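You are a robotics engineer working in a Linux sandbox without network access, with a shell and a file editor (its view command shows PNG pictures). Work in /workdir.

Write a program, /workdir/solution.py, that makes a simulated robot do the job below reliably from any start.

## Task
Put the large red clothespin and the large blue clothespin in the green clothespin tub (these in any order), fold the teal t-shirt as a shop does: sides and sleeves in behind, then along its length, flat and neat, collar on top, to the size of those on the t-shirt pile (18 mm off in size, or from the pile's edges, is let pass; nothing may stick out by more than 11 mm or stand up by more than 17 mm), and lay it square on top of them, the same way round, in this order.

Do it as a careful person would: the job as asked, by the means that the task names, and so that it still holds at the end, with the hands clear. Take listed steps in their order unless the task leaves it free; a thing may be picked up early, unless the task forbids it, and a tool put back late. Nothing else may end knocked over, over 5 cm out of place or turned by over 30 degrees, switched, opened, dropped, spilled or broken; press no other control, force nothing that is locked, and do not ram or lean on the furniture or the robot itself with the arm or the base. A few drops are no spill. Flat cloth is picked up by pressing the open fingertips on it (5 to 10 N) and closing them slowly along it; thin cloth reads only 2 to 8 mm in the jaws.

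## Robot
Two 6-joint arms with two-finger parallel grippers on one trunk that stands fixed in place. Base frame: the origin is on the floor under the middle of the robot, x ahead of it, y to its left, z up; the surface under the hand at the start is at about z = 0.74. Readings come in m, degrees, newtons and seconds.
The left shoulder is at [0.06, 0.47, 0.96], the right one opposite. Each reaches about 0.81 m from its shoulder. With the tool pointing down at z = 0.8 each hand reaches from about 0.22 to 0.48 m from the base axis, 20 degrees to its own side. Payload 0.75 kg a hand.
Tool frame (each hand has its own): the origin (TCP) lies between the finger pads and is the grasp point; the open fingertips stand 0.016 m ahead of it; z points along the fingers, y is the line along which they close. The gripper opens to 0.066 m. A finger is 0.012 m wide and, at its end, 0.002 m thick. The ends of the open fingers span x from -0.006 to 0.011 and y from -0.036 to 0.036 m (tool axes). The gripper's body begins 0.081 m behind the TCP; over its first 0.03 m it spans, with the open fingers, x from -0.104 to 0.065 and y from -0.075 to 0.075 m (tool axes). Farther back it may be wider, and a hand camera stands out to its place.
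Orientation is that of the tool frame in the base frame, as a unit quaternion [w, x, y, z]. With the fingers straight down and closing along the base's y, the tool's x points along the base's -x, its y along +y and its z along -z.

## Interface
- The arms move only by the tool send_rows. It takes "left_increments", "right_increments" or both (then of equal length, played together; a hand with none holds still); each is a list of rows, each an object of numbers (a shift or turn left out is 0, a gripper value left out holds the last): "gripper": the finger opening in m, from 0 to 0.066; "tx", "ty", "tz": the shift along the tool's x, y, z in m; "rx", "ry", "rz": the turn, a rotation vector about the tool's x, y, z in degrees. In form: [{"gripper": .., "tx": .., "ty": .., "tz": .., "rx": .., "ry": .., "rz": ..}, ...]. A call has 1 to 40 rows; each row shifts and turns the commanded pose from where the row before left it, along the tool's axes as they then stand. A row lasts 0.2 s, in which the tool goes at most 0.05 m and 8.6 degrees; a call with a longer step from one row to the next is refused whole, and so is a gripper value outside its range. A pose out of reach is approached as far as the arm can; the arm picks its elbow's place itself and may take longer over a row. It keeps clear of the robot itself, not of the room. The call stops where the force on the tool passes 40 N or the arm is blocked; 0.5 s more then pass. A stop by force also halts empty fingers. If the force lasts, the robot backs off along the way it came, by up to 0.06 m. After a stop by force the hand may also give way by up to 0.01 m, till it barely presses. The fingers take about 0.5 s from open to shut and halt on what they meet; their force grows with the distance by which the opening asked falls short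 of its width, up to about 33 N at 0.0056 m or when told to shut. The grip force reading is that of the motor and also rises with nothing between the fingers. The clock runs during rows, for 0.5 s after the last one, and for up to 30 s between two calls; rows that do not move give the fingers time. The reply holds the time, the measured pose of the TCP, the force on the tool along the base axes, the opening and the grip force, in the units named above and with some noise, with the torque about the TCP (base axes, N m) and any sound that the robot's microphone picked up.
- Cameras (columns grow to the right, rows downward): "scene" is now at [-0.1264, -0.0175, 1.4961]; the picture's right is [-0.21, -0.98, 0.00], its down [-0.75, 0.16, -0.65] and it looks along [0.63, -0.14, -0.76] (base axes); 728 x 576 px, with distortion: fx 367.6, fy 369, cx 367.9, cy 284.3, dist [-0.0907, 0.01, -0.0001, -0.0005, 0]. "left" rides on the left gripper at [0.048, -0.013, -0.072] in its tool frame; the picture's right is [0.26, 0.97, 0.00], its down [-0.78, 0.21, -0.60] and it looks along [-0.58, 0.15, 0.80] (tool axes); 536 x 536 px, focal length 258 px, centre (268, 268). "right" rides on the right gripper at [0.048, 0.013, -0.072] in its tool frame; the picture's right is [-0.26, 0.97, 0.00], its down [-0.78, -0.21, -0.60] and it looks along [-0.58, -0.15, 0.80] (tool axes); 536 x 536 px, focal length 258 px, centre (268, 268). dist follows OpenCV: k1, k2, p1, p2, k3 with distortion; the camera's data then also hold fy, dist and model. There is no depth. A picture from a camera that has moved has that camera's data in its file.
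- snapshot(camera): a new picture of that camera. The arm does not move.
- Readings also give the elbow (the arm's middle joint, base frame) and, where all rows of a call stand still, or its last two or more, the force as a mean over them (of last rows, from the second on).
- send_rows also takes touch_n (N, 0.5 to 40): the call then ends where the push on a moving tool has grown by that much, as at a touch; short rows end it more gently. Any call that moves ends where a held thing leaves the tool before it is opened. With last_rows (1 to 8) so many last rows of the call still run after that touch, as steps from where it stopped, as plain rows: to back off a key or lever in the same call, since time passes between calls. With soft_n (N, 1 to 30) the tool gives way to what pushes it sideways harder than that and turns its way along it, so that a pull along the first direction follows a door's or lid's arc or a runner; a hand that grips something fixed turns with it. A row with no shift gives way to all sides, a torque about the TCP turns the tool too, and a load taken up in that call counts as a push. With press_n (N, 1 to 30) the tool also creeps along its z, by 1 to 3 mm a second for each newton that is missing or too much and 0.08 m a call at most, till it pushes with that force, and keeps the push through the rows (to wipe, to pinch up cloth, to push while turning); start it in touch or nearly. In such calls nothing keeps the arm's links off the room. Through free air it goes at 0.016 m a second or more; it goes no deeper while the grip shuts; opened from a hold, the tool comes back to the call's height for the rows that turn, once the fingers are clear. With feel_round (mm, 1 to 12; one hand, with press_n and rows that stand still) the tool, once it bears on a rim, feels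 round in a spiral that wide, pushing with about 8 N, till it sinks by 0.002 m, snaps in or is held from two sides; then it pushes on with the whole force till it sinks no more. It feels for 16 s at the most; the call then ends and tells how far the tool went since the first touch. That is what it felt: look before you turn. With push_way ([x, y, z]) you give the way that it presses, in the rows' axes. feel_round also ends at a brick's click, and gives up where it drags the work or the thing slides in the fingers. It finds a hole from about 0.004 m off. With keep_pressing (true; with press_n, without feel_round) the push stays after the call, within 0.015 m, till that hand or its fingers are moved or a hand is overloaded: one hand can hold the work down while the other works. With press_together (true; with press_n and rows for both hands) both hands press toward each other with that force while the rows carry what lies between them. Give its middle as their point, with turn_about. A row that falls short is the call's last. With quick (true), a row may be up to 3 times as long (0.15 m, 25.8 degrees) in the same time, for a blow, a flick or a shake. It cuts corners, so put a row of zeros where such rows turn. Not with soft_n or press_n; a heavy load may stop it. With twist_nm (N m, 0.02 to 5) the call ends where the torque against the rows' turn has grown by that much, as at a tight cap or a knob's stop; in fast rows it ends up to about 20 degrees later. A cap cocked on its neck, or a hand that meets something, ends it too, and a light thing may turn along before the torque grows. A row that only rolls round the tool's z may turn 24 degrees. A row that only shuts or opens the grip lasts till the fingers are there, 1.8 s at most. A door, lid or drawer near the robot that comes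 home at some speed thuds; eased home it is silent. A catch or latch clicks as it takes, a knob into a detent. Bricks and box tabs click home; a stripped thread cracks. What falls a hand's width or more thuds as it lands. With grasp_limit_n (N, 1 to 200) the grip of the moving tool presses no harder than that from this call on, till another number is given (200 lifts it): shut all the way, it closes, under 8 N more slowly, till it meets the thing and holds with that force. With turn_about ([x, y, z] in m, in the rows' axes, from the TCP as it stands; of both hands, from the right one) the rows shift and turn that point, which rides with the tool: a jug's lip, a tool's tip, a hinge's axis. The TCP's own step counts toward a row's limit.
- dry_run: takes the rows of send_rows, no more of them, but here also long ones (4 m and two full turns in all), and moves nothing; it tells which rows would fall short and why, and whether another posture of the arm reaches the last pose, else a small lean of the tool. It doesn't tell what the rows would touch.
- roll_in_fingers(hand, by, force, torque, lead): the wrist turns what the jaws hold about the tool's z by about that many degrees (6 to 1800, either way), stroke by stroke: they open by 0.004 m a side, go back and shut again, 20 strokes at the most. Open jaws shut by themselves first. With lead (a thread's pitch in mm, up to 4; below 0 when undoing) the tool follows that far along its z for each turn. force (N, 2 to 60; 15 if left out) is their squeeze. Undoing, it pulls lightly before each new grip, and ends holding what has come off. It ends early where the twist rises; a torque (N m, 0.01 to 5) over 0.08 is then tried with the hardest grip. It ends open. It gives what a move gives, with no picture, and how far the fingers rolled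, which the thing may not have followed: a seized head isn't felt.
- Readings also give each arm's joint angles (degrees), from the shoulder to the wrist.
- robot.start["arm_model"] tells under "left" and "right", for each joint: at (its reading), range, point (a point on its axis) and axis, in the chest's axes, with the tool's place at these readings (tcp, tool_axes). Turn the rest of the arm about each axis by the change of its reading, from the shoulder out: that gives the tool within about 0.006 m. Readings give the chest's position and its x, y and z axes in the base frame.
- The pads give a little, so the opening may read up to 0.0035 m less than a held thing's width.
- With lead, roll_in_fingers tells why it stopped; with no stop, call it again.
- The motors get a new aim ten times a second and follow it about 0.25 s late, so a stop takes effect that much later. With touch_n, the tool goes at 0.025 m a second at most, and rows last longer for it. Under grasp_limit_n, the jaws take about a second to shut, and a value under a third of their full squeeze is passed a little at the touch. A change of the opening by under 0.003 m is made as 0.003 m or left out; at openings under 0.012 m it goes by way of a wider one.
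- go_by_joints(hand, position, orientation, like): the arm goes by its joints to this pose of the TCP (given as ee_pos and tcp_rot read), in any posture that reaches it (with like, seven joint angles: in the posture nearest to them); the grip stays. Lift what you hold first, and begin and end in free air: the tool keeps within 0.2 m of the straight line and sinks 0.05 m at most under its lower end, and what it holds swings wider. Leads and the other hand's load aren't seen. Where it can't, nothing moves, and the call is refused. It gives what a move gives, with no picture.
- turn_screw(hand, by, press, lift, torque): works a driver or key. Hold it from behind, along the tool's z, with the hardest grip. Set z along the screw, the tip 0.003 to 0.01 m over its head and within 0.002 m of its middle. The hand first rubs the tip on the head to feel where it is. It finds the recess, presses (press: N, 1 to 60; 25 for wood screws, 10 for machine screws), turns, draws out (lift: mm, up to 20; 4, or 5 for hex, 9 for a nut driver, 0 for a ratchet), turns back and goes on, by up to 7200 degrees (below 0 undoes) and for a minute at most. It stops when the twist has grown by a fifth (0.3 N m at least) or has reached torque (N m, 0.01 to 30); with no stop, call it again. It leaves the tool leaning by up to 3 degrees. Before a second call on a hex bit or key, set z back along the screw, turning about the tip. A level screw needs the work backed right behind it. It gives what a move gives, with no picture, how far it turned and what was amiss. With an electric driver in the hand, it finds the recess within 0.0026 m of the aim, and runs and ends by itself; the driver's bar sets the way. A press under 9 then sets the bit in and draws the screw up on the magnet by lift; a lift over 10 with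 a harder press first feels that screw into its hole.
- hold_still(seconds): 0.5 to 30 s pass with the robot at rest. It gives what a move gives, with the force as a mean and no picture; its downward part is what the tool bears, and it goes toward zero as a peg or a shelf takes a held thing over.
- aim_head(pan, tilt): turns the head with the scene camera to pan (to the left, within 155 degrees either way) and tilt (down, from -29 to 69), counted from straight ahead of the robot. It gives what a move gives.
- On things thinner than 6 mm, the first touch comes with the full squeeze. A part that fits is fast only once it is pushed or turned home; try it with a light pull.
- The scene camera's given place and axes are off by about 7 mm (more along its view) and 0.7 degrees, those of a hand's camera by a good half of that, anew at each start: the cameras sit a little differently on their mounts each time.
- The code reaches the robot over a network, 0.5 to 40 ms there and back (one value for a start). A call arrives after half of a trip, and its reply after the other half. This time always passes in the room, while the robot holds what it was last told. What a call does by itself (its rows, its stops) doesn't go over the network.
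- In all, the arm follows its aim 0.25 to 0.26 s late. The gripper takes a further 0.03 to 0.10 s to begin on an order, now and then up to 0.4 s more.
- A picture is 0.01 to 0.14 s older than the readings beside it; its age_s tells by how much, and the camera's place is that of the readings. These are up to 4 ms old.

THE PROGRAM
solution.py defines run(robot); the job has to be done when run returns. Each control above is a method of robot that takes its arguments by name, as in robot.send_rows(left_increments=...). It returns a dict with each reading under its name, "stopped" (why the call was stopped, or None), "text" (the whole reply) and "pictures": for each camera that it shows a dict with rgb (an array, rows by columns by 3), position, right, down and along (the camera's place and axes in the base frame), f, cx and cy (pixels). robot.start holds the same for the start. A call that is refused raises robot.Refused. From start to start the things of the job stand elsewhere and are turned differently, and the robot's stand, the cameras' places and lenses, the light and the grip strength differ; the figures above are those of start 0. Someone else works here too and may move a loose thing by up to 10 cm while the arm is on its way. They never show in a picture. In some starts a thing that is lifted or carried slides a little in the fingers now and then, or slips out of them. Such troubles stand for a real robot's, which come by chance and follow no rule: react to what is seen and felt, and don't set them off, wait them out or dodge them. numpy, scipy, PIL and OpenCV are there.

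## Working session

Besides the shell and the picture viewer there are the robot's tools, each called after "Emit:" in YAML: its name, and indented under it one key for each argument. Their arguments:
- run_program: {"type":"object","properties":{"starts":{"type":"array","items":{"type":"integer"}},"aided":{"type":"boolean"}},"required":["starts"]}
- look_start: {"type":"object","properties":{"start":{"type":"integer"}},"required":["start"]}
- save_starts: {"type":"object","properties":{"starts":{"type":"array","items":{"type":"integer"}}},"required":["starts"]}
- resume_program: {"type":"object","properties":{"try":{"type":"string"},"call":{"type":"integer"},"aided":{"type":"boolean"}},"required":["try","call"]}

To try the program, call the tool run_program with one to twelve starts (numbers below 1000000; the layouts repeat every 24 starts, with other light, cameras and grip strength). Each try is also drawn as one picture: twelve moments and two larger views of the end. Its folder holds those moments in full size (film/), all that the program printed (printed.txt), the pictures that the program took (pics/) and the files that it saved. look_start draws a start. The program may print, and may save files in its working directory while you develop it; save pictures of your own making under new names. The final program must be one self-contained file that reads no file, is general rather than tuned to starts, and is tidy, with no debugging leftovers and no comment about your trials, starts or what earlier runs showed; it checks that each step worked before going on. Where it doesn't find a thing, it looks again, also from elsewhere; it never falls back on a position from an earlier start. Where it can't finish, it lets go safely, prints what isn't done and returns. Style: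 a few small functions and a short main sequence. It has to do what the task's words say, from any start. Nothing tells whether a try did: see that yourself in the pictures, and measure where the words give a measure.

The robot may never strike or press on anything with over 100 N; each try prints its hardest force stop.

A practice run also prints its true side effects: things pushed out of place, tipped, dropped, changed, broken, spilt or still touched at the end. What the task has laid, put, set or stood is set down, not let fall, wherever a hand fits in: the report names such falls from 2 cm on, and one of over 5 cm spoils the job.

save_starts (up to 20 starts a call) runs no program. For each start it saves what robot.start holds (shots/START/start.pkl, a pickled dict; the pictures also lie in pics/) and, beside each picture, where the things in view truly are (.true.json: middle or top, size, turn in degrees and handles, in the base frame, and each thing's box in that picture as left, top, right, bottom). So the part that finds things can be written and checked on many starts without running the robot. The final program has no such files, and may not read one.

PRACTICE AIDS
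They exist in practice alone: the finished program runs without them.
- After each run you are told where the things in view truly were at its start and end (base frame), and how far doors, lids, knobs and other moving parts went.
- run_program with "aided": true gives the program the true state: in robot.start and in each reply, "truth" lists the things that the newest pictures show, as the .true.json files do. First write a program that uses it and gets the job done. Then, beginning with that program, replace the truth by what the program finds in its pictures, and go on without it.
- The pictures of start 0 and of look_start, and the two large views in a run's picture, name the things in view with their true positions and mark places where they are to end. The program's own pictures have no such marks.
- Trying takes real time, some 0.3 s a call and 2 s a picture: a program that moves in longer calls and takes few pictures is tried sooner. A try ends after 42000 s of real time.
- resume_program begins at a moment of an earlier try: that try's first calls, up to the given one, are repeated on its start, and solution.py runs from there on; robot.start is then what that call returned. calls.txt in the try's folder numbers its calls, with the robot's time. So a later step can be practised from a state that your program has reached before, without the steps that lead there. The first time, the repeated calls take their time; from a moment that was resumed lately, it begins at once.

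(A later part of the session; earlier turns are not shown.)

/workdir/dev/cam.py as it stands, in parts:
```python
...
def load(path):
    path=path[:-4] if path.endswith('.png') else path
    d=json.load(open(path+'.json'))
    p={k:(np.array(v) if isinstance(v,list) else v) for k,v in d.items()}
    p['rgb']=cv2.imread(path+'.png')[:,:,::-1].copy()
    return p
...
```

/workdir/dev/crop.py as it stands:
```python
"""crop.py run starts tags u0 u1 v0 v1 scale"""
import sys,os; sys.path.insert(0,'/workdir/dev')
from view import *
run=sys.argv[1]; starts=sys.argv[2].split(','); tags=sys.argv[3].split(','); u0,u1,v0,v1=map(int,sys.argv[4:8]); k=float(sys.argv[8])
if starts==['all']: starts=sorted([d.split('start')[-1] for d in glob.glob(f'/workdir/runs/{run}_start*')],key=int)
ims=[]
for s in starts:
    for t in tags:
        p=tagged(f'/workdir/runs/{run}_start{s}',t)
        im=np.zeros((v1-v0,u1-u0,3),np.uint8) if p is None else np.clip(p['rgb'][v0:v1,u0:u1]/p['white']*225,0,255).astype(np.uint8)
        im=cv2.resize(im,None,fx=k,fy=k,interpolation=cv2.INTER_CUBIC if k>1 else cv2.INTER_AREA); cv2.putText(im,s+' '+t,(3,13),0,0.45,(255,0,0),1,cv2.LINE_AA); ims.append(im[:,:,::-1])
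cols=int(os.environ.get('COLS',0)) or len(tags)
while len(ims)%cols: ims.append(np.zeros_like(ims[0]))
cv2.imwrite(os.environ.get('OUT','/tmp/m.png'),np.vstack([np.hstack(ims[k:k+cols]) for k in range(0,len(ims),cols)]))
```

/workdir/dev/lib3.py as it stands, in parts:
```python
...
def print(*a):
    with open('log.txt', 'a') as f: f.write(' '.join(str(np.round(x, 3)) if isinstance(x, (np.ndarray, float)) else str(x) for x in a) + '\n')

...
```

View /tmp/m.png

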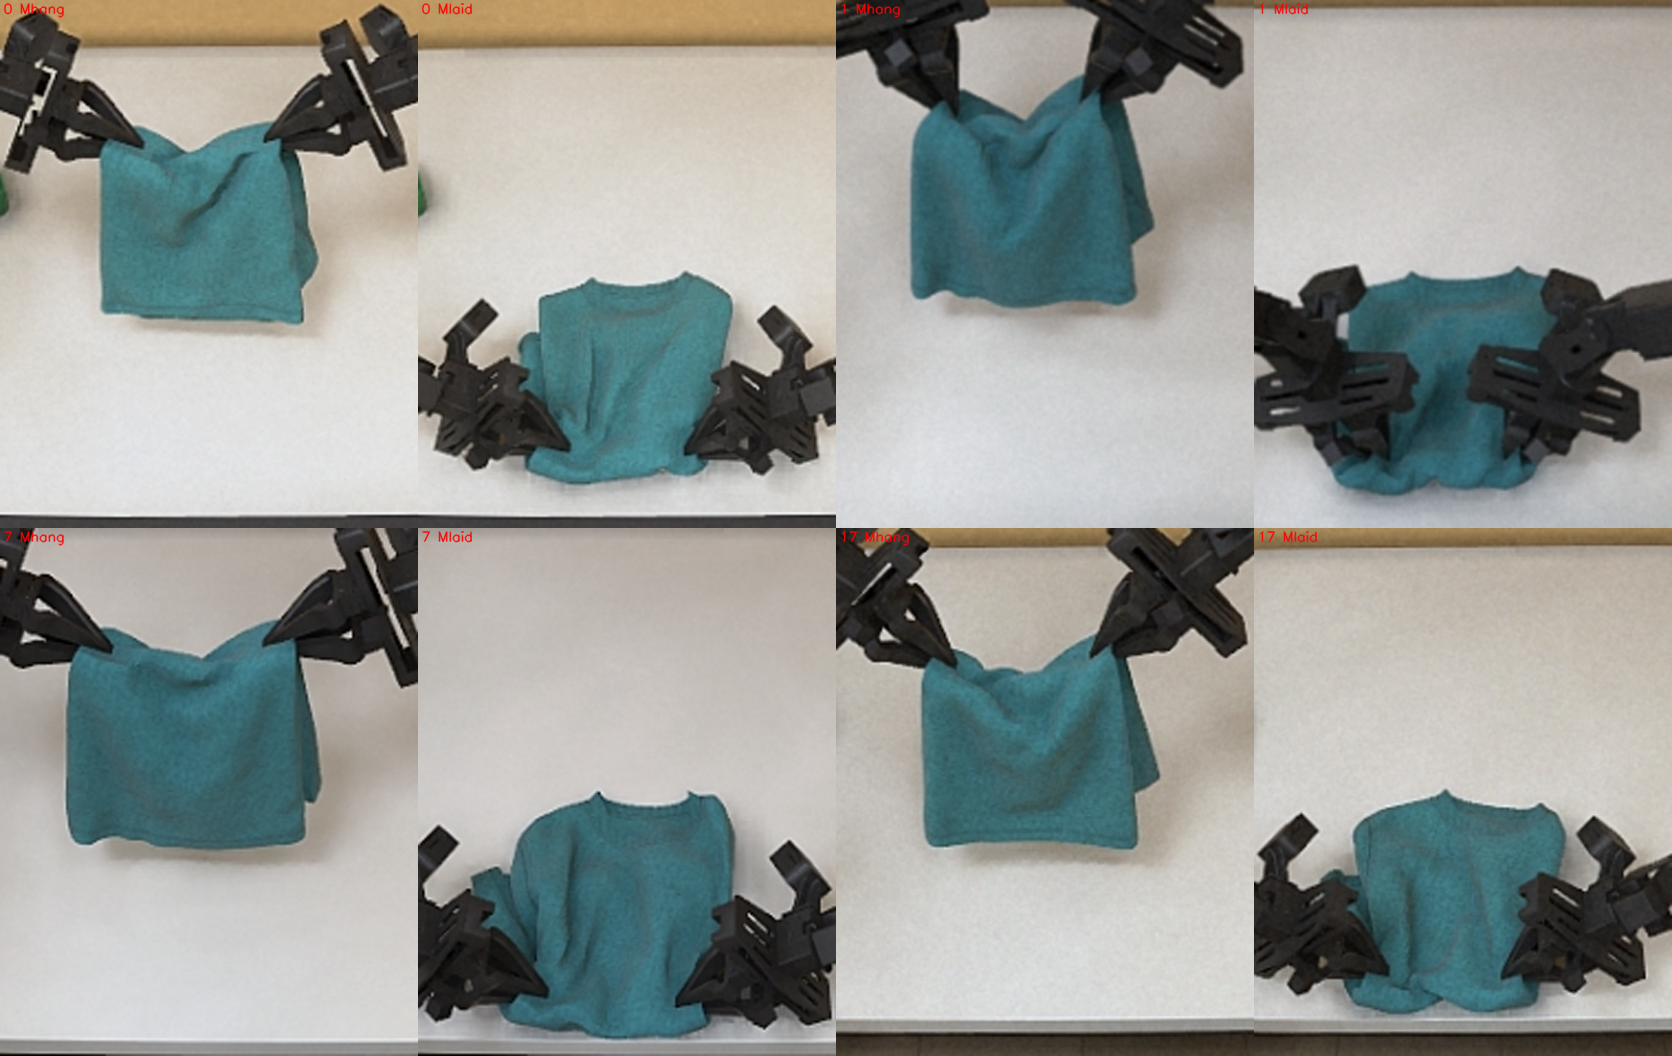

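View /tmp/m2.png

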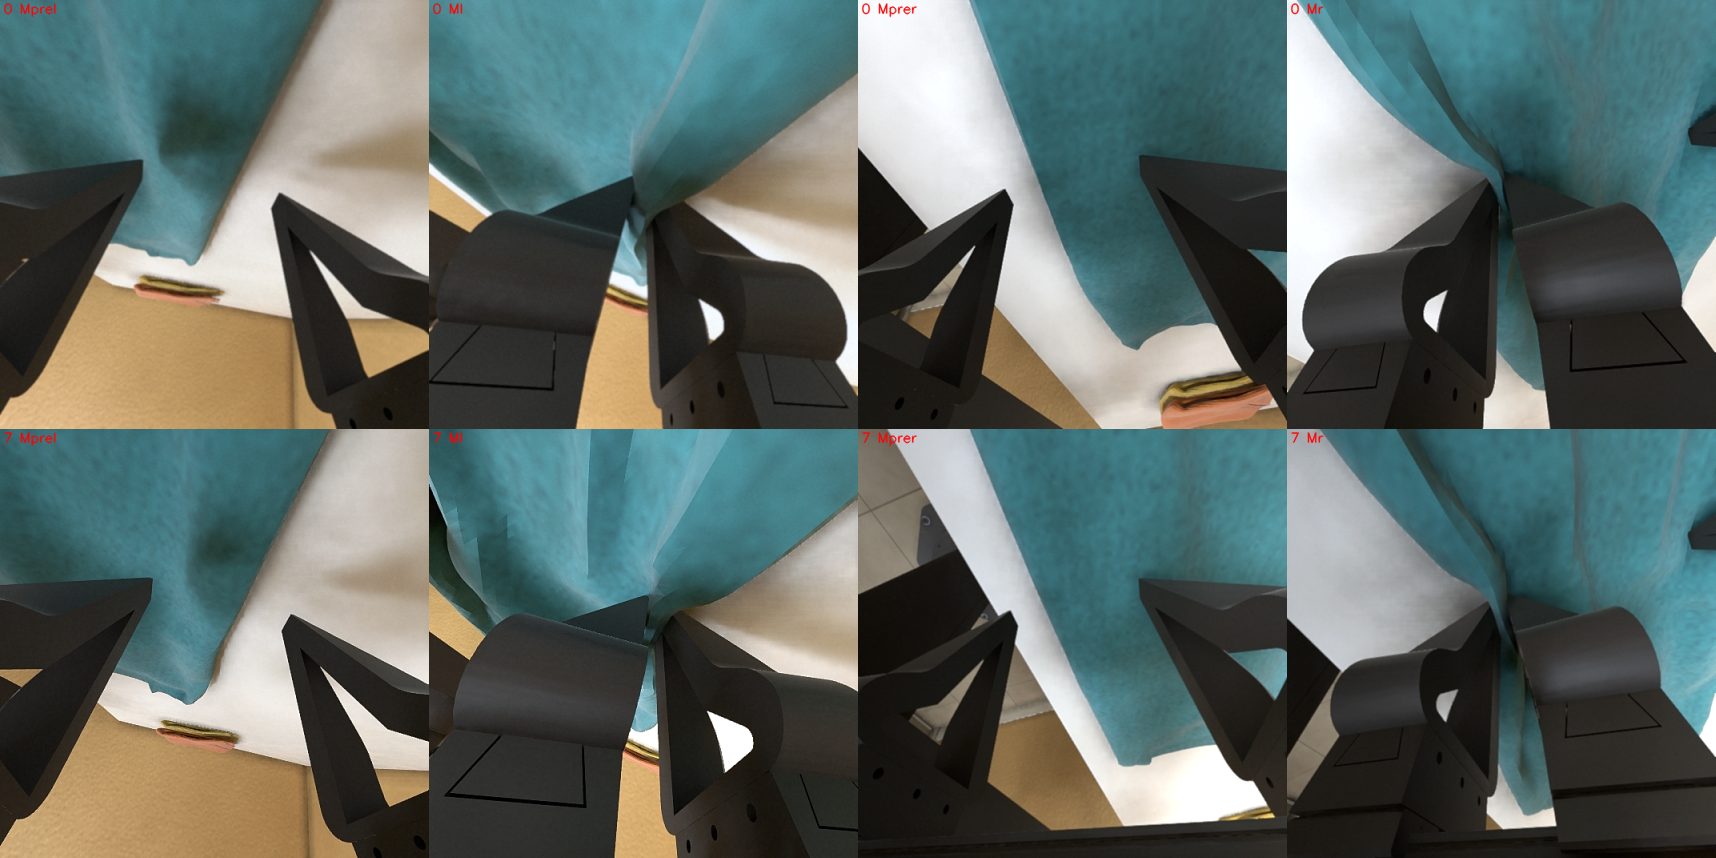

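```bash
cd /workdir; for s in 0 1 4 5 7 10 15 17; do echo "== $s"; grep -E "snap scene (Z[012] |Mup|Mhang|Mlaid|pack )" runs/016_start$s/log.txt | sed 's/snap scene//' | cut -c1-330; done; python3 - <<'E'
import json
for t in json.load(open('/workdir/shots/0/pics/000_scene.true.json'))['things']:
    if 'shirt' in t['name'] or 'pile' in t['name']: print(t)
E
ls runs/016_start0 runs/016_start0/pics | head -80 | tr '\n' ' '
```

```text
== 0
#52  Z0 own=[[0.481, 0.279, 0.742], [0.361, 0.28, 0.742], [0.468, -0.067, 0.741], [0.385, -0.093, 0.752]] neck=[0.395, -0.186, 0.742] open=0.54 top=0.766 
#60  Mup own=[[0.495, 0.078, 0.794], [0.339, 0.088, 0.795], [0.379, 0.056, 0.806], [0.413, 0.025, 0.848]] neck=[0.419, -0.011, 0.784] open=0.18 top=1.014 
#62  Mhang own=[[0.45, 0.141, 0.812], [0.432, 0.01, 0.804], [0.463, 0.037, 0.822], [0.453, 0.069, 0.845]] neck=[0.503, 0.036, 0.785] open=0.13 top=1.024 
#65  Mlaid own=[[0.438, 0.151, 0.747], [0.46, 0.008, 0.742], [0.461, 0.053, 0.741], [0.416, 0.098, 0.745]] neck=[0.515, 0.053, 0.742] open=0.32 top=0.781 
#68  pack own=[[0.436, 0.151, 0.746], [0.456, 0.007, 0.742], [0.456, 0.052, 0.741], [0.412, 0.097, 0.745]] neck=[0.512, 0.052, 0.742] open=0.33 top=0.781 [[0.253, 0.166, 0.752], [0.262, -0.032, 0.751], [0.496, -0.047, 0.752], [0.487, 0.172, 0.748]]
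== 1
#52  Z0 own=[[0.474, 0.273, 0.742], [0.38, 0.271, 0.741], [0.473, -0.08, 0.741], [0.374, -0.105, 0.746]] neck=[0.412, -0.198, 0.742] open=0.54 top=0.762 
#60  Mup own=[[0.49, 0.07, 0.775], [0.335, 0.082, 0.8], [0.419, 0.029, 0.821], [0.411, 0.021, 0.846]] neck=[0.422, -0.02, 0.796] open=0.16 top=1.016 
#62  Mhang own=[[0.46, 0.154, 0.818], [0.441, 0.002, 0.817], [0.481, 0.055, 0.849], [0.481, 0.04, 0.866]] neck=[0.492, 0.032, 0.806] open=0.13 top=1.041 
#65  Mlaid own=[[0.433, 0.192, 0.758], [0.471, 0.006, 0.752], [0.453, 0.052, 0.744], [0.449, 0.042, 0.753]] neck=[0.516, 0.049, 0.742] open=0.33 top=0.781 
#68  pack own=[[0.432, 0.193, 0.758], [0.471, 0.006, 0.751], [0.453, 0.052, 0.744], [0.449, 0.042, 0.753]] neck=[0.516, 0.049, 0.742] open=0.34 top=0.782 [[0.257, 0.153, 0.76], [0.268, -0.024, 0.754], [0.505, -0.062, 0.742], [0.491, 0.167, 0.755]]
== 4
#52  Z0 own=[[0.482, 0.269, 0.742], [0.294, 0.253, 0.742], [0.473, -0.084, 0.741], [0.372, -0.102, 0.745]] neck=[0.409, -0.198, 0.742] open=0.57 top=0.764 
#60  Mup own=[[0.511, 0.059, 0.786], [0.299, 0.103, 0.806], [0.383, 0.059, 0.793], [0.47, 0.019, 0.809]] neck=[0.436, -0.015, 0.773] open=0.18 top=1.014 
#62  Mhang own=[[0.452, 0.172, 0.809], [0.398, -0.054, 0.807], [0.434, 0.033, 0.797], [0.446, 0.104, 0.81]] neck=[0.487, 0.084, 0.771] open=0.16 top=1.017 
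#65  Mlaid own=[[0.439, 0.183, 0.751], [0.419, -0.049, 0.748], [0.463, 0.007, 0.741], [0.441, 0.096, 0.743]] neck=[0.521, 0.06, 0.742] open=0.36 top=0.78 
#68  pack own=[[0.437, 0.184, 0.752], [0.416, -0.05, 0.748], [0.459, 0.007, 0.741], [0.435, 0.096, 0.743]] neck=[0.517, 0.061, 0.742] open=0.39 top=0.782 [[0.257, -0.052, 0.746], [0.485, -0.081, 0.746], [0.506, 0.163, 0.752], [0.25, 0.169, 0.764]]
== 5
#52  Z0 own=[[0.468, 0.281, 0.742], [0.381, 0.27, 0.742], [0.46, -0.087, 0.741], [0.371, -0.104, 0.746]] neck=[0.413, -0.192, 0.742] open=0.54 top=0.764 
#60  Mup own=[[0.504, 0.075, 0.784], [0.333, 0.073, 0.799], [0.368, 0.038, 0.804], [0.436, 0.016, 0.835]] neck=[0.433, 0.002, 0.791] open=0.17 top=1.022 
#62  Mhang own=[[0.457, 0.179, 0.821], [0.44, -0.003, 0.816], [0.477, 0.025, 0.83], [0.444, 0.099, 0.83]] neck=[0.495, 0.039, 0.797] open=0.16 top=1.035 
#65  Mlaid own=[[0.447, 0.21, 0.757], [0.457, -0.008, 0.745], [0.474, 0.008, 0.741], [0.456, 0.098, 0.743]] neck=[0.532, 0.036, 0.742] open=0.37 top=0.784 
#68  pack own=[[0.446, 0.211, 0.757], [0.457, -0.008, 0.745], [0.473, 0.008, 0.741], [0.455, 0.098, 0.743]] neck=[0.53, 0.036, 0.742] open=0.39 top=0.784 [[0.262, -0.042, 0.762], [0.48, -0.111, 0.75], [0.51, 0.174, 0.755], [0.27, 0.156, 0.758]]
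== 7
#61  Z0 own=[[0.479, 0.275, 0.741], [0.384, 0.283, 0.742], [0.415, -0.059, 0.741], [0.4, -0.1, 0.745]] neck=[0.392, -0.188, 0.742] open=0.56 top=0.768 
#69  Mup own=[[0.508, 0.073, 0.802], [0.336, 0.083, 0.8], [0.351, 0.045, 0.822], [0.439, 0.031, 0.843]] neck=[0.391, -0.003, 0.785] open=0.16 top=1.022 
#71  Mhang own=[[0.46, 0.162, 0.824], [0.435, 0.011, 0.811], [0.476, 0.01, 0.846], [0.469, 0.071, 0.848]] neck=[0.508, 0.017, 0.791] open=0.13 top=1.034 
#74  Mlaid own=[[0.443, 0.187, 0.753], [0.47, 0.02, 0.744], [0.452, -0.007, 0.752], [0.429, 0.068, 0.752]] neck=[0.536, 0.027, 0.742] open=0.33 top=0.786 
#77  pack own=[[0.439, 0.187, 0.753], [0.465, 0.02, 0.744], [0.448, -0.008, 0.752], [0.424, 0.066, 0.752]] neck=[0.532, 0.027, 0.742] open=0.35 top=0.784 [[0.266, 0.155, 0.763], [0.271, -0.05, 0.75], [0.505, -0.055, 0.748], [0.489, 0.158, 0.751]]
== 10
#52  Z0 own=[[0.469, 0.28, 0.742], [0.386, 0.281, 0.742], [0.466, -0.08, 0.741], [0.366, -0.094, 0.745]] neck=[0.413, -0.192, 0.742] open=0.53 top=0.764 
#60  Mup own=[[0.537, 0.053, 0.758], [0.325, 0.05, 0.771], [0.335, 0.023, 0.799], [0.525, 0.033, 0.789]] neck=[0.369, -0.009, 0.765] open=0.18 top=1.009 
#62  Mhang own=[[0.413, 0.19, 0.788], [0.453, -0.015, 0.787], [0.487, -0.006, 0.816], [0.447, 0.171, 0.8]] neck=[0.498, -0.005, 0.773] open=0.16 top=1.023 
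#65  Mlaid own=[[0.439, 0.236, 0.745], [0.491, 0.006, 0.747], [0.477, 0.025, 0.746], [0.448, 0.211, 0.751]] neck=[0.527, 0.038, 0.742] open=0.37 top=0.774 
#68  pack own=[[0.439, 0.236, 0.744], [0.49, 0.007, 0.747], [0.476, 0.026, 0.746], [0.449, 0.211, 0.751]] neck=[0.526, 0.039, 0.742] open=0.37 top=0.774 [[0.261, 0.177, 0.747], [0.273, -0.039, 0.758], [0.5, -0.074, 0.753], [0.434, 0.244, 0.751]]
== 15
#52  Z0 own=[[0.471, 0.278, 0.742], [0.375, 0.27, 0.742], [0.436, -0.056, 0.741], [0.373, -0.097, 0.75]] neck=[0.403, -0.196, 0.742] open=0.52 top=0.763 
#60  Mup own=[[0.494, 0.069, 0.756], [0.327, 0.07, 0.801], [0.376, 0.067, 0.806], [0.45, 0.0, 0.823]] neck=[0.425, -0.007, 0.783] open=0.16 top=1.012 
#62  Mhang own=[[0.431, 0.159, 0.798], [0.437, -0.011, 0.817], [0.444, 0.025, 0.83], [0.479, 0.085, 0.829]] neck=[0.501, 0.043, 0.796] open=0.16 top=1.034 
#65  Mlaid own=[[0.449, 0.148, 0.741], [0.463, 0.006, 0.743], [0.454, 0.034, 0.743], [0.46, 0.094, 0.741]] neck=[0.514, 0.054, 0.742] open=0.33 top=0.779 
#68  pack own=[[0.449, 0.148, 0.741], [0.463, 0.007, 0.744], [0.453, 0.034, 0.743], [0.46, 0.094, 0.741]] neck=[0.514, 0.054, 0.742] open=0.34 top=0.784 [[0.266, 0.147, 0.759], [0.265, -0.026, 0.763], [0.498, -0.08, 0.755], [0.471, 0.201, 0.75]]
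== 17
#52  Z0 own=[[0.491, 0.278, 0.742], [0.396, 0.286, 0.742], [0.445, -0.048, 0.747], [0.409, -0.109, 0.748]] neck=[0.387, -0.188, 0.742] open=0.54 top=0.772 
#60  Mup own=[[0.5, 0.07, 0.804], [0.359, 0.082, 0.789], [0.35, 0.055, 0.815], [0.469, 0.041, 0.823]] neck=[0.383, -0.006, 0.784] open=0.15 top=1.021 
#62  Mhang own=[[0.449, 0.142, 0.828], [0.441, 0.005, 0.805], [0.459, -0.013, 0.841], [0.452, 0.09, 0.825]] neck=[0.524, -0.013, 0.804] open=0.15 top=1.042 
#65  Mlaid own=[[0.434, 0.189, 0.754], [0.467, -0.009, 0.745], [0.447, -0.012, 0.752], [0.466, 0.095, 0.744]] neck=[0.534, 0.017, 0.742] open=0.33 top=0.787 
#68  pack own=[[0.432, 0.192, 0.756], [0.466, -0.009, 0.744], [0.446, -0.013, 0.751], [0.465, 0.095, 0.744]] neck=[0.532, 0.016, 0.742] open=0.34 top=0.783 [[0.263, -0.033, 0.763], [0.517, -0.056, 0.747], [0.507, 0.161, 0.754], [0.272, 0.164, 0.752]]
{'name': 'teal t-shirt', 'centre': [0.483, -0.173, 0.768], 'corners': [[0.382, -0.202, 0.742], [0.463, -0.311, 0.766], [0.597, -0.217, 0.742], [0.514, -0.021, 0.77]], 'top_z': 0.819, 'own_corners': [[0.485, -0.216, 0.743], [0.425, -0.2, 0.741], [0.506, -0.033, 0.741], [0.524, -0.251, 0.745]], 'lies_open': 0.22, 'neck': [0.539, -0.223, 0.742], 'box': [320, 253, 434, 314]}
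runs/016_start0: calls.txt film film.png log.txt pics printed.txt solution.py tag_Mhang.npz tag_Mhangr.npz tag_Ml.npz tag_Mlaid.npz tag_Mprel.npz tag_Mprer.npz tag_Mr.npz tag_Mup.npz tag_R.npz tag_Thang.npz tag_Tl.npz tag_Tlaid.npz tag_Tprel.npz tag_Tprer.npz tag_Tr.npz tag_Tup.npz tag_Z0.npz tag_Z00l.npz tag_Z00prel.npz tag_Z00prer.npz tag_Z00r.npz tag_Z0hang.npz tag_Z0mid.npz tag_end.npz tag_endr.npz tag_flat.npz tag_hang.npz tag_hangb.npz tag_heap.npz tag_lay1.npz tag_p0.npz tag_p1.npz tag_pack.npz tag_pack2.npz tag_start.npz tag_stretch.npz  runs/016_start0/pics: 000_left.json 000_left.png 000_right.json 000_right.png 000_scene.json 000_scene.png 003_scene.json 003_scene.png 014_scene.json 014_scene.png 020_scene.json 020_scene.png 021_right.json 021_right.png 025_scene.json 025_scene.png 030_scene.json 030_scene.png 039_scene.json 039_scene.png 041_left.json 041_left.png 042_right.json 042_right.png 049_scene.json 049_scene.png 051_left.json 051_left.png 052_right.json 052_right.png 055_left.json 055_left.png 056_right.json 056_right.png 
```

```bash
cd /workdir; grep -h "^variant" runs/015_start*/log.txt | head -0; for s in 0 1 3 4 5 6 7 10 15 16 17 23; do echo -n "$s: "; grep -h "^variant" runs/015_start$s/log.txt | tr '\n' ' '; ls runs/015_start$s | grep tag_ | sed 's/tag_//;s/.npz//' | grep -vE 'pre|[0-9]l$|[0-9]r$' | tr '\n' ' '; echo; done; grep -n "^def " dev/e015.py
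```

```text
0: variant Z 0 0.036 Mhang Mhangr Ml Mr Mup R Thang Thangr Tl Tr Tup Z0 Z0hang Z0mid Z1 Z1hang Z1mid end endr flat hang hangb heap lay1 p0 p1 pack pack2 start stretch 
1: variant Z 1 0.046 Mhang Mhangr Ml Mr Mup R T0back T0up T0upl T0upr T1back T1up T1upl T1upr T2up T2upl T2upr Thang Tlaid Z0 Z0hang Z0mid end endr flat hang hangb heap lay1 p0 p1 pack pack2 start stretch 
3: variant C 0 0.036 A Al Ar B Bhang H Hapex Hl Hr Mhang Mhangr Ml Mr Mup R Thang Thangr Tl Tr Tup end endr flat hang hangb heap lay1 p0 p1 pack pack2 start stretch 
4: variant Z 2 0.046 Mhang Mhangr Ml Mr Mup R Thang Thangr Tl Tr Tup Z0 Z0hang Z0mid Z1 Z1hang Z1mid Z2 Z2hang Z2mid end endr flat hang hangb heap lay1 p0 p1 pack pack2 start stretch 
5: variant Z 3 0.036 Mhang Mhangr Ml Mr Mup R T0back T0up T0upl T0upr T1back T1up T1upl T1upr T2up T2upl T2upr Thang Tlaid Z0 Z0hang Z0mid Z1 Z1hang Z1mid end endr flat hang hangb heap lay1 p0 p1 pack pack2 start stretch 
6: variant Z 4 0.046 Mhang Mhangr Ml Mr Mup R Thang Thangr Tl Tr Tup Z0 Z0hang Z0mid Z1 Z1hang Z1mid Z2 Z2hang Z2mid end endr flat hang hangb heap lay1 p0 p1 pack pack2 start stretch 
7: variant C 1 0.036 A Al Ar B Bhang H Hapex Hl Hr Mhang Mhangr Ml Mr Mup R T0back T0up T0upl T0upr T1back T1up T1upl T1upr T2up T2upl T2upr Thang Tlaid end endr flat hang hangb heap lay1 p0 p1 pack pack2 start stretch 
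10: variant C 2 0.046 A Al Ar B Bhang H Hapex Hl Hr Mhang Mhangr Ml Mr Mup R Thang Thangr Tl Tr Tup end endr flat hang hangb heap lay1 p0 p1 pack pack2 start stretch 
15: variant C 3 0.036 A Al Ar B Bhang H Hapex Hl Hr Mhang Mhangr Ml Mr Mup R T0back T0up T0upl T0upr T1back T1up T1upl T1upr T2up T2upl T2upr Thang Tlaid end endr flat hang hangb heap lay1 p0 p1 pack pack2 start stretch 
16: variant Z 5 0.046 Mhang Mhangr Ml Mr Mup R T0back T0up T0upl T0upr T1back T1up T1upl T1upr T2up T2upl T2upr Thang Tlaid Z0 Z0hang Z0mid Z1 Z1hang Z1mid Z2 Z2hang Z2mid end endr flat hang hangb heap lay1 p0 p1 pack pack2 start stretch 
17: variant C 4 0.036 A Al Ar B Bhang H Hapex Hl Hr Mhang Mhangr Ml Mr Mup R Thang Thangr Tl Tr Tup end endr flat hang hangb heap lay1 p0 p1 pack pack2 start stretch 
23: variant Z 6 0.046 Mhang Mhangr Ml Mr Mup R Thang Thangr Tl Tr Tup Z0 Z0hang Z0mid end endr flat hang hangb heap lay1 p0 p1 pack pack2 start stretch 
4:def square(h, p, yaw):
8:def pair(mid, span, ang, z, yaws, least=0):
11:def edge_line(C, ang, side, lo=0.04, hi=0.19):
20:def collar(C, o, u, v):
26:def push_pile(A, c, yaw, goal, gyaw, tilt):
40:def see_pile(A, tag):
46:def ends(C, o, u, v, across):
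50:def leaning(h, p, yaw, lean, toward, tilt=0.0):
57:def turn_across(A, pic, near, y0):
74:def take_fold_line(A, pic, tag, bite, folded=False):
89:def z_fold(A, pic, far, y0, e, low, tag, bite, folded):
100:def first_side(A, pic, near, y0, bite):
108:def second_side(A, pic):
128:def end_over(A, pic, hem):
155:def hang_and_lay(A, pts, yaw0, turn, end, ang, top, tag, first=0.0):
171:def by_middle(A, pic, along):
182:def by_fold(A, pic, ang0, yaw0, turn, end, ang1, top, tag):
191:def trail_round(A, pic):
203:def by_sides(A, pic, ang0, flip, c, pyaw, leans):
231:def run(robot):
```

```bash
cd /workdir; COLS=5 python3 dev/view.py 015 3,7,10,15,17 B,A,H 0.22 0.68 -0.3 0.33 0.0018; python3 - <<'E'
import cv2,numpy as np
E
COLS=3 python3 dev/view.py 015 3,7,10,15,17 B,A,H 0.22 0.68 -0.3 0.33 0.0018; OUT=/tmp/m2.png COLS=4 python3 dev/crop.py 016 3,6 Mup,Mhang,Mmid,Mlaid 230 470 120 420 1.7; for s in 3 7 10 15 17; do grep -E "snap scene (B |A |H )" runs/015_start$s/log.txt | sed 's/snap scene//' | cut -c1-200; done
```

```text
#51  B own=[[0.353, 0.243, 0.755], [0.532, 0.253, 0.744], [0.627, -0.118, 0.743], [0.44, -0.138, 0.751]] neck=[0.372, -0.223, 0.742] open=0.72 top=0.767 
#61  A own=[[0.329, 0.269, 0.756], [0.485, 0.242, 0.742], [0.363, -0.102, 0.762], [0.461, -0.091, 0.752]] neck=[0.409, -0.187, 0.742] open=0.5 top=0.773 
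#73  H own=[[0.348, 0.068, 0.755], [0.492, 0.016, 0.742], [0.551, -0.088, 0.744], [0.358, -0.011, 0.745]] neck=[0.366, -0.018, 0.766] open=0.32 top=0.807 
#50  B own=[[0.34, 0.236, 0.754], [0.543, 0.24, 0.748], [0.645, -0.122, 0.746], [0.44, -0.138, 0.754]] neck=[0.39, -0.233, 0.742] open=0.76 top=0.762 
#60  A own=[[0.334, 0.24, 0.752], [0.414, 0.231, 0.752], [0.361, -0.137, 0.775], [0.449, -0.126, 0.753]] neck=[0.402, -0.224, 0.742] open=0.47 top=0.781 
#72  H own=[[0.352, 0.046, 0.751], [0.431, 0.053, 0.75], [0.513, -0.141, 0.745], [0.264, -0.149, 0.742]] neck=[0.407, 0.028, 0.747] open=0.32 top=0.789 
#50  B own=[[0.349, 0.239, 0.752], [0.549, 0.228, 0.742], [0.634, -0.149, 0.742], [0.434, -0.138, 0.752]] neck=[0.375, -0.234, 0.742] open=0.76 top=0.764 
#60  A own=[[0.349, 0.24, 0.752], [0.433, 0.218, 0.764], [0.328, -0.121, 0.762], [0.439, -0.124, 0.752]] neck=[0.391, -0.223, 0.742] open=0.49 top=0.778 
#73  H own=[[0.349, 0.24, 0.752], [0.433, 0.218, 0.764], [0.328, -0.121, 0.762], [0.439, -0.124, 0.751]] neck=[0.391, -0.223, 0.742] open=0.49 top=0.776 
#50  B own=[[0.351, 0.232, 0.751], [0.534, 0.242, 0.75], [0.649, -0.121, 0.747], [0.43, -0.133, 0.75]] neck=[0.392, -0.234, 0.742] open=0.75 top=0.765 
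#60  A own=[[0.34, 0.237, 0.751], [0.463, 0.241, 0.765], [0.345, -0.111, 0.765], [0.433, -0.112, 0.749]] neck=[0.411, -0.218, 0.742] open=0.51 top=0.773 
#72  H own=[[0.371, 0.054, 0.75], [0.495, 0.055, 0.768], [0.526, -0.09, 0.744], [0.288, -0.073, 0.749]] neck=[0.436, 0.013, 0.755] open=0.3 top=0.798 
#50  B own=[[0.354, 0.235, 0.748], [0.553, 0.243, 0.742], [0.638, -0.108, 0.747], [0.437, -0.14, 0.748]] neck=[0.396, -0.23, 0.742] open=0.76 top=0.762 
#60  A own=[[0.353, 0.24, 0.748], [0.435, 0.229, 0.769], [0.365, -0.113, 0.779], [0.427, -0.127, 0.758]] neck=[0.404, -0.22, 0.742] open=0.47 top=0.787 
#72  H own=[[0.39, 0.047, 0.747], [0.47, 0.062, 0.769], [0.463, -0.099, 0.758], [0.468, -0.069, 0.764]] neck=[0.426, -0.009, 0.746] open=0.28 top=0.787 
```

View /tmp/m.png

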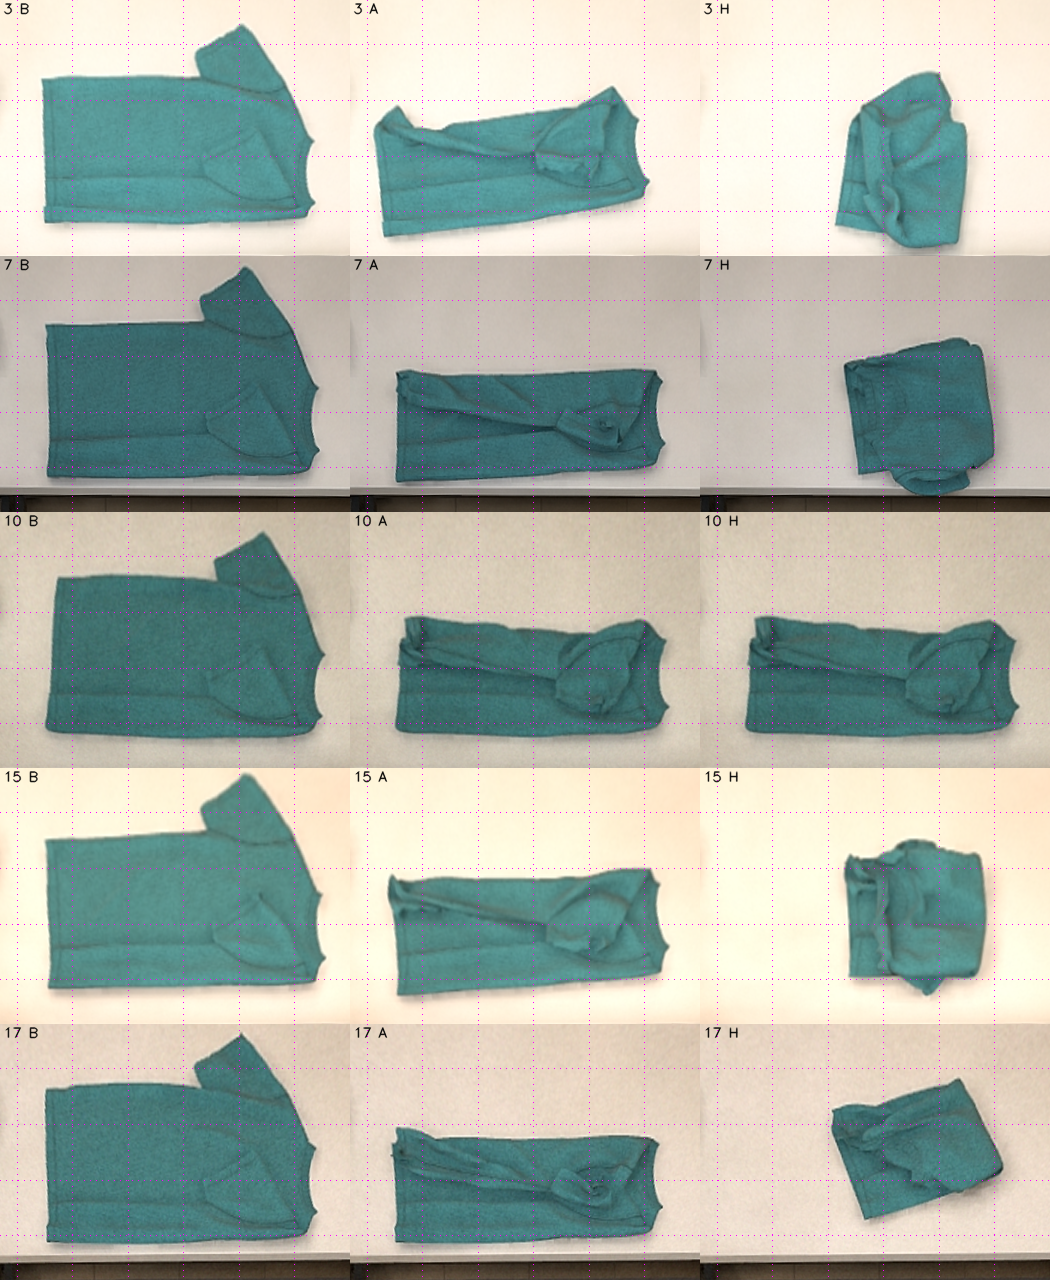

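View /tmp/m2.png

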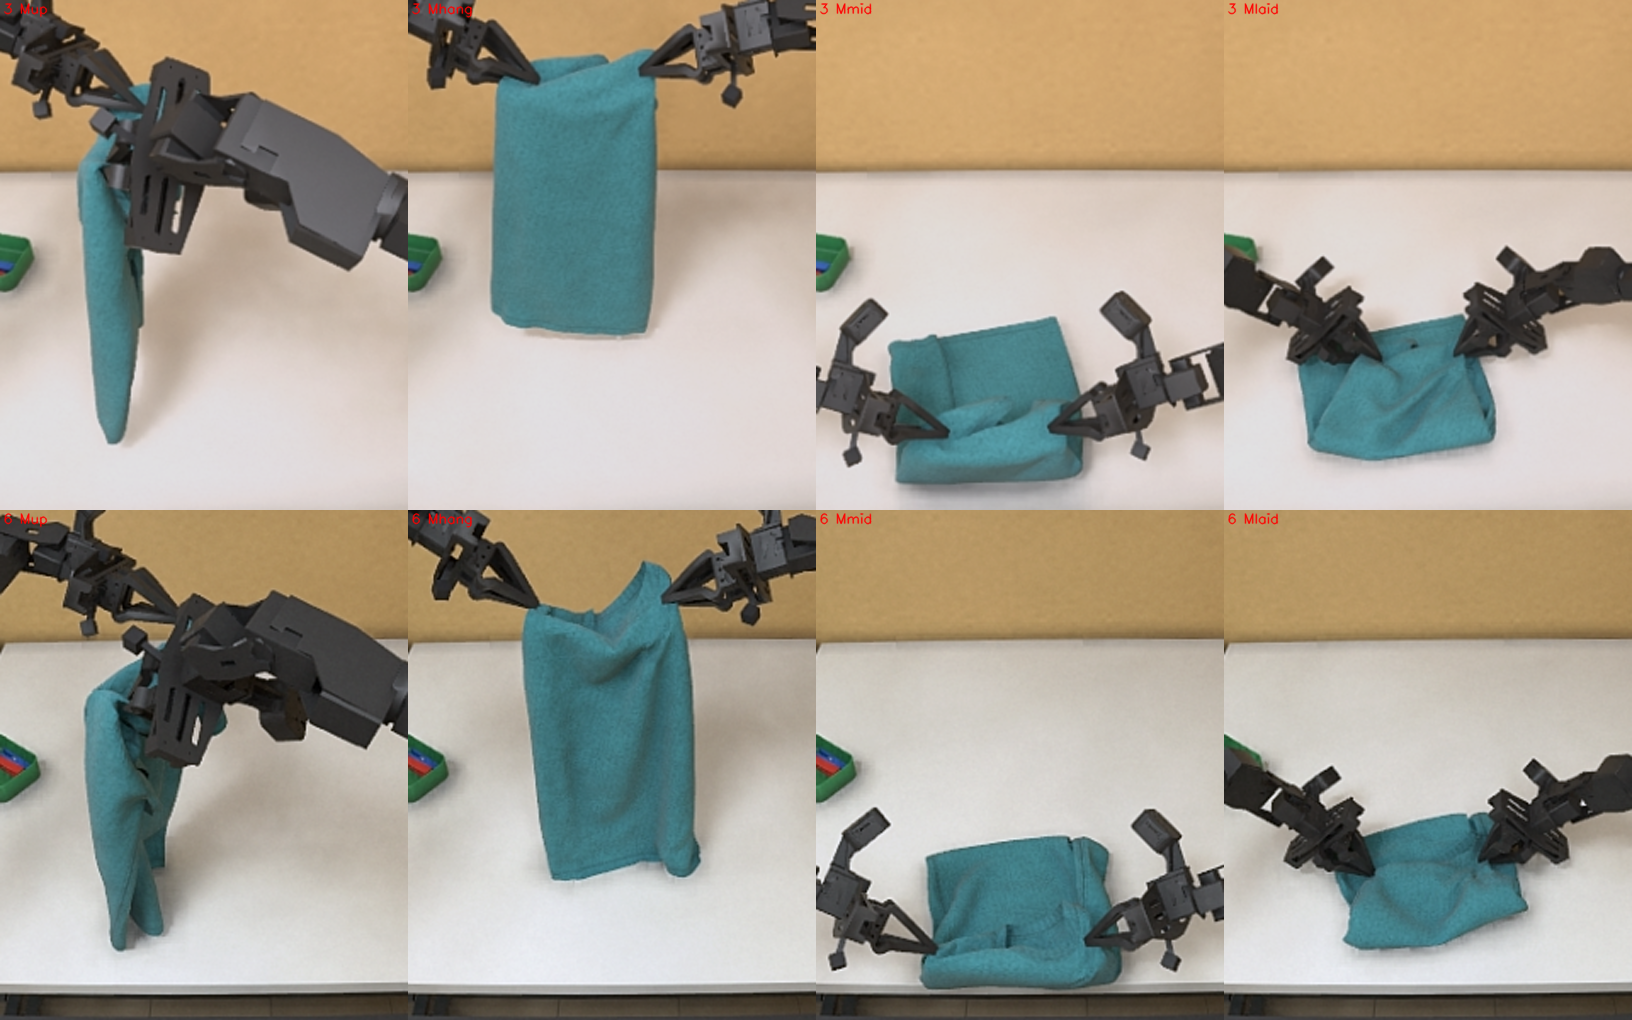

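```bash
cd /workdir; for s in 0 3 4 6 10 15 17; do echo "== $s"; grep -B3 -iE "!!.*(stop|force|block)" runs/016_start$s/log.txt | grep -iE "stop|^#" | cut -c1-170 | tail -6; done; COLS=4 python3 dev/crop.py 016 0,7 Tprel,Tprer,Tup,Thang 0 536 0 536 0.8
```

```text
== 0
#80 t=160.7 r=1172 l [0.465 0.168 0.76 ] [  1  -1 -13] err=[-1 21 14] F=[0.0, 1.0, 2.4] w=0.0179
#80 t=160.7 r=1172 r [ 0.463 -0.047  0.759] [ 0  0 15] err=[ 1 -5 14] F=[-1.9, -1.7, 2.6] w=0.0169
   !! stopped in row 8 (left hand): the force on the tool passed its limit at 43 N (the readings are from after the stop); the commanded pose is now the mea
== 3
#111 t=213.2 r=1511 l [0.424 0.238 0.758] [ 12   1 -11] err=[-15  22  12] F=[-0.4, 1.9, 4.6] w=0.0316
#111 t=213.2 r=1511 r [ 0.481 -0.023  0.76 ] [12  2 14] err=[  3 -14  14] F=[11.6, 10.1, -0.6] w=0.0318
   !! stopped in row 5 (left hand): the force on the tool passed its limit at 46 N (the readings are from after the stop); the commanded pose is now the mea
== 4
#91 t=182.8 r=1229 l [0.466 0.158 0.759] [ -3  -1 -10] err=[ 6 26 14] F=[0.0, -0.3, 1.0] w=0.011
#91 t=182.8 r=1229 r [ 0.456 -0.059  0.76 ] [-4  0 10] err=[  0 -19  15] F=[-1.8, -1.4, 0.5] w=0.0134
   !! stopped in row 9 (left hand): the force on the tool passed its limit at 48 N (the readings are from after the stop); the commanded pose is now the mea
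== 6
#57 t=119.7 r=853 l [ 0.532 -0.007  0.789] [-90  -4 -46] err=[27 -1 41] F=[3.8, -2.9, 0.6] w=0.0448
#57 t=119.7 r=853 r [ 0.322 -0.005  0.76 ] [-90   7   0] err=[-16   0  14] F=[0.0, 1.2, 0.7] w=0.0403
   !! stopped in row 1 (left hand): the force on the tool passed its limit at 40 N (the readings are from after the stop); the commanded pose is now the mea
== 10
#91 t=178.2 r=1254 l [0.375 0.228 0.76 ] [27  3 -7] err=[-16  28  15] F=[-1.8, -0.5, 3.3] w=0.0411
#91 t=178.2 r=1254 r [ 0.5   -0.022  0.76 ] [27  6 14] err=[  8 -19  13] F=[4.2, 3.5, 1.4] w=0.032
   !! stopped in row 6 (left hand): the force on the tool passed its limit at 50 N (the readings are from after the stop); the commanded pose is now the mea
#97 t=181.6 r=1274 l [0.375 0.231 0.76 ] [27  4 -8] err=[-10  26  15] F=[0.1, 0.2, 6.3] w=0.0388
#97 t=181.6 r=1274 r [ 0.504 -0.025  0.76 ] [27  6 14] err=[ 10 -20  12] F=[5.6, 5.0, 1.1] w=0.0252
   !! stopped in row 7 (left hand): the force on the tool passed its limit at 56 N (the readings are from after the stop); the commanded pose is now the mea
== 15
#91 t=181.5 r=1298 l [0.442 0.174 0.761] [  2  -1 -12] err=[-1 21 16] F=[0.4, 1.5, 3.6] w=0.0281
#91 t=181.5 r=1298 r [ 0.444 -0.065  0.758] [ 1  0 13] err=[  1 -12  13] F=[-2.9, -3.4, 0.7] w=0.0213
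   !! stopped in row 7 (left hand): the force on the tool passed its limit at 50 N (the readings are from after the stop); the commanded pose is now the mea
#97 t=185.4 r=1328 l [0.442 0.176 0.761] [  2   1 -14] err=[ 4 17 15] F=[0.2, -0.2, 1.2] w=0.0137
#97 t=185.4 r=1328 r [ 0.448 -0.066  0.757] [ 1  0 14] err=[  3 -12  12] F=[4.2, 4.4, 0.5] w=0.0125
   !! stopped in row 9 (left hand): the force on the tool passed its limit at 45 N (the readings are from after the stop); the commanded pose is now the mea
== 17
#92 t=186.8 r=1280 l [0.458 0.21  0.758] [  9   2 -13] err=[ 6 26 13] F=[-0.3, 2.0, 4.2] w=0.0136
#92 t=186.8 r=1280 r [ 0.491 -0.037  0.756] [ 7 -2 14] err=[ 4 -8 10] F=[9.0, 7.5, 2.1] w=0.0136
   !! stopped in row 9 (left hand): the force on the tool passed its limit at 48 N (the readings are from after the stop); the commanded pose is now the mea
```

View /tmp/m.png

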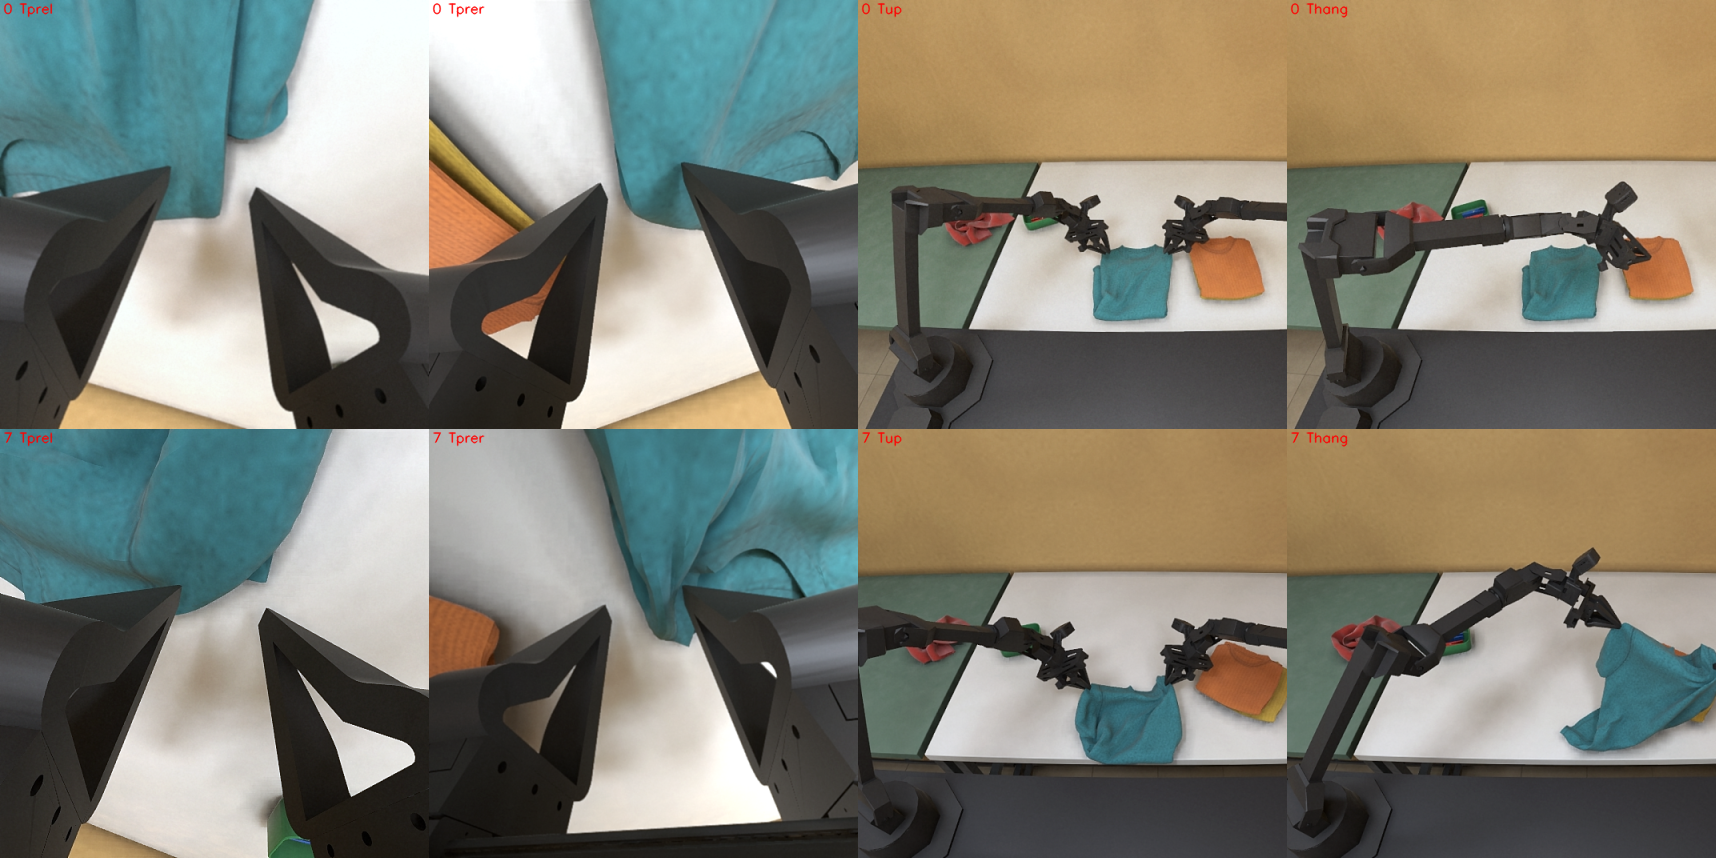

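```bash
cd /workdir; for s in 7 0 6; do grep -A3 "^push" runs/016_start$s/log.txt | cut -c1-200; done; COLS=6 python3 dev/view.py 016 all p1 0.2 0.7 -0.5 -0.0 0.002 0.78; grep -n "send_rows" runs/016_start7/calls.txt | sed -n 60,75p | cut -c1-200; python3 - <<'E'
import json
for n in range(24):
    T={t['name']:t for t in json.load(open(f'/workdir/shots/{n}/pics/000_scene.true.json'))['things']}
    for k,t in T.items():
        if 'fold' in k or 'pile' in k: print(n,t)
E
```

```text
push -0.111 0.384 -0.289 0.025
#92 t=170.9 r=1312 r [ 0.627 -0.706  0.829] [107   9  10] err=[ 207 -347  -51] F=[-8.2, 5.2, 0.7] w=0.0659
   !! right hand out of reach, approached as far as the arm can: row 16 (row 16: joint 2 at its end (1 is at the shoulder); short by 0.019 m and 4.0 degrees
#93 t=171.7 r=1312 r [ 0.623 -0.704  0.815] [106   7  11] err=[ 203 -345  -66] F=[6.3, -2.4, -1.3] w=0.0659
push -0.092 0.324 0.0 0.031
#71 t=147.9 r=1130 r [ 0.425 -0.335  0.76 ] [90  0 16] err=[  -1   12 -121] F=[7.6, 4.2, -2.2] w=0.0658
#72 t=149.1 r=1131 r [ 0.418 -0.343  0.872] [90 -1 16] err=[-7  4 -9] F=[-1.5, 0.7, -4.7] w=0.066
#73 t=152.2 r=1133 r [ 0.596 -0.598  1.109] [ 0 22 -4] err=[ -4   2 -11] F=[-14.0, 4.0, -8.0] w=0.066
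push -0.065 0.343 -0.395 0.011
#82 t=152.9 r=1196 r [ 0.579 -0.724  0.792] [112  -2  10] err=[ 173 -319  -89] F=[-14.6, 8.2, 1.9] w=0.0661
   !! right hand out of reach, approached as far as the arm can: row 18 (row 18: joint 2 at its end (1 is at the shoulder); short by 0.015 m and 2.0 degrees
#83 t=153.8 r=1196 r [ 0.578 -0.711  0.777] [112  -4  12] err=[ 171 -306 -103] F=[-10.2, 5.5, 1.4] w=0.0661
104:104 190.9 s send_rows
107:107 192.7 s send_rows
109:109 197.4 s send_rows
111:111 200.0 s send_rows
112:112 200.7 s send_rows
113:113 201.4 s send_rows
114:114 202.1 s send_rows
116:116 203.7 s send_rows
117:117 207.6 s send_rows
119:119 209.6 s send_rows
13 {'name': 'folded orange t-shirt', 'centre': [0.413, -0.352, 0.771], 'size': [0.215, 0.244, 0.021], 'yaw': -119.0, 'tilt': 0, 'foot_top_z': [0.761, 0.781], 'box': [520, 211, 633, 321]}
13 {'name': 'folded yellow t-shirt', 'centre': [0.423, -0.349, 0.75], 'size': [0.215, 0.244, 0.021], 'yaw': -122.0, 'tilt': 0, 'foot_top_z': [0.738, 0.762], 'box': [515, 219, 592, 322]}
14 {'name': 'folded orange t-shirt', 'centre': [0.453, -0.384, 0.771], 'size': [0.215, 0.244, 0.021], 'yaw': -64.0, 'tilt': 0, 'foot_top_z': [0.761, 0.781], 'box': [428, 237, 532, 314]}
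14 {'name': 'folded yellow t-shirt', 'centre': [0.46, -0.376, 0.75], 'size': [0.215, 0.244, 0.021], 'yaw': -66.0, 'tilt': 0, 'foot_top_z': [0.738, 0.762], 'box': [424, 260, 514, 318]}
18 {'name': 'folded orange t-shirt', 'centre': [0.373, -0.708, 0.771], 'size': [0.215, 0.244, 0.021], 'yaw': -117.0, 'tilt': 0, 'foot_top_z': [0.761, 0.781], 'box': [498, 206, 582, 271]}
18 {'name': 'folded yellow t-shirt', 'centre': [0.383, -0.704, 0.75], 'size': [0.215, 0.244, 0.021], 'yaw': -120.0, 'tilt': 0, 'foot_top_z': [0.738, 0.762], 'box': [495, 210, 574, 275]}
```

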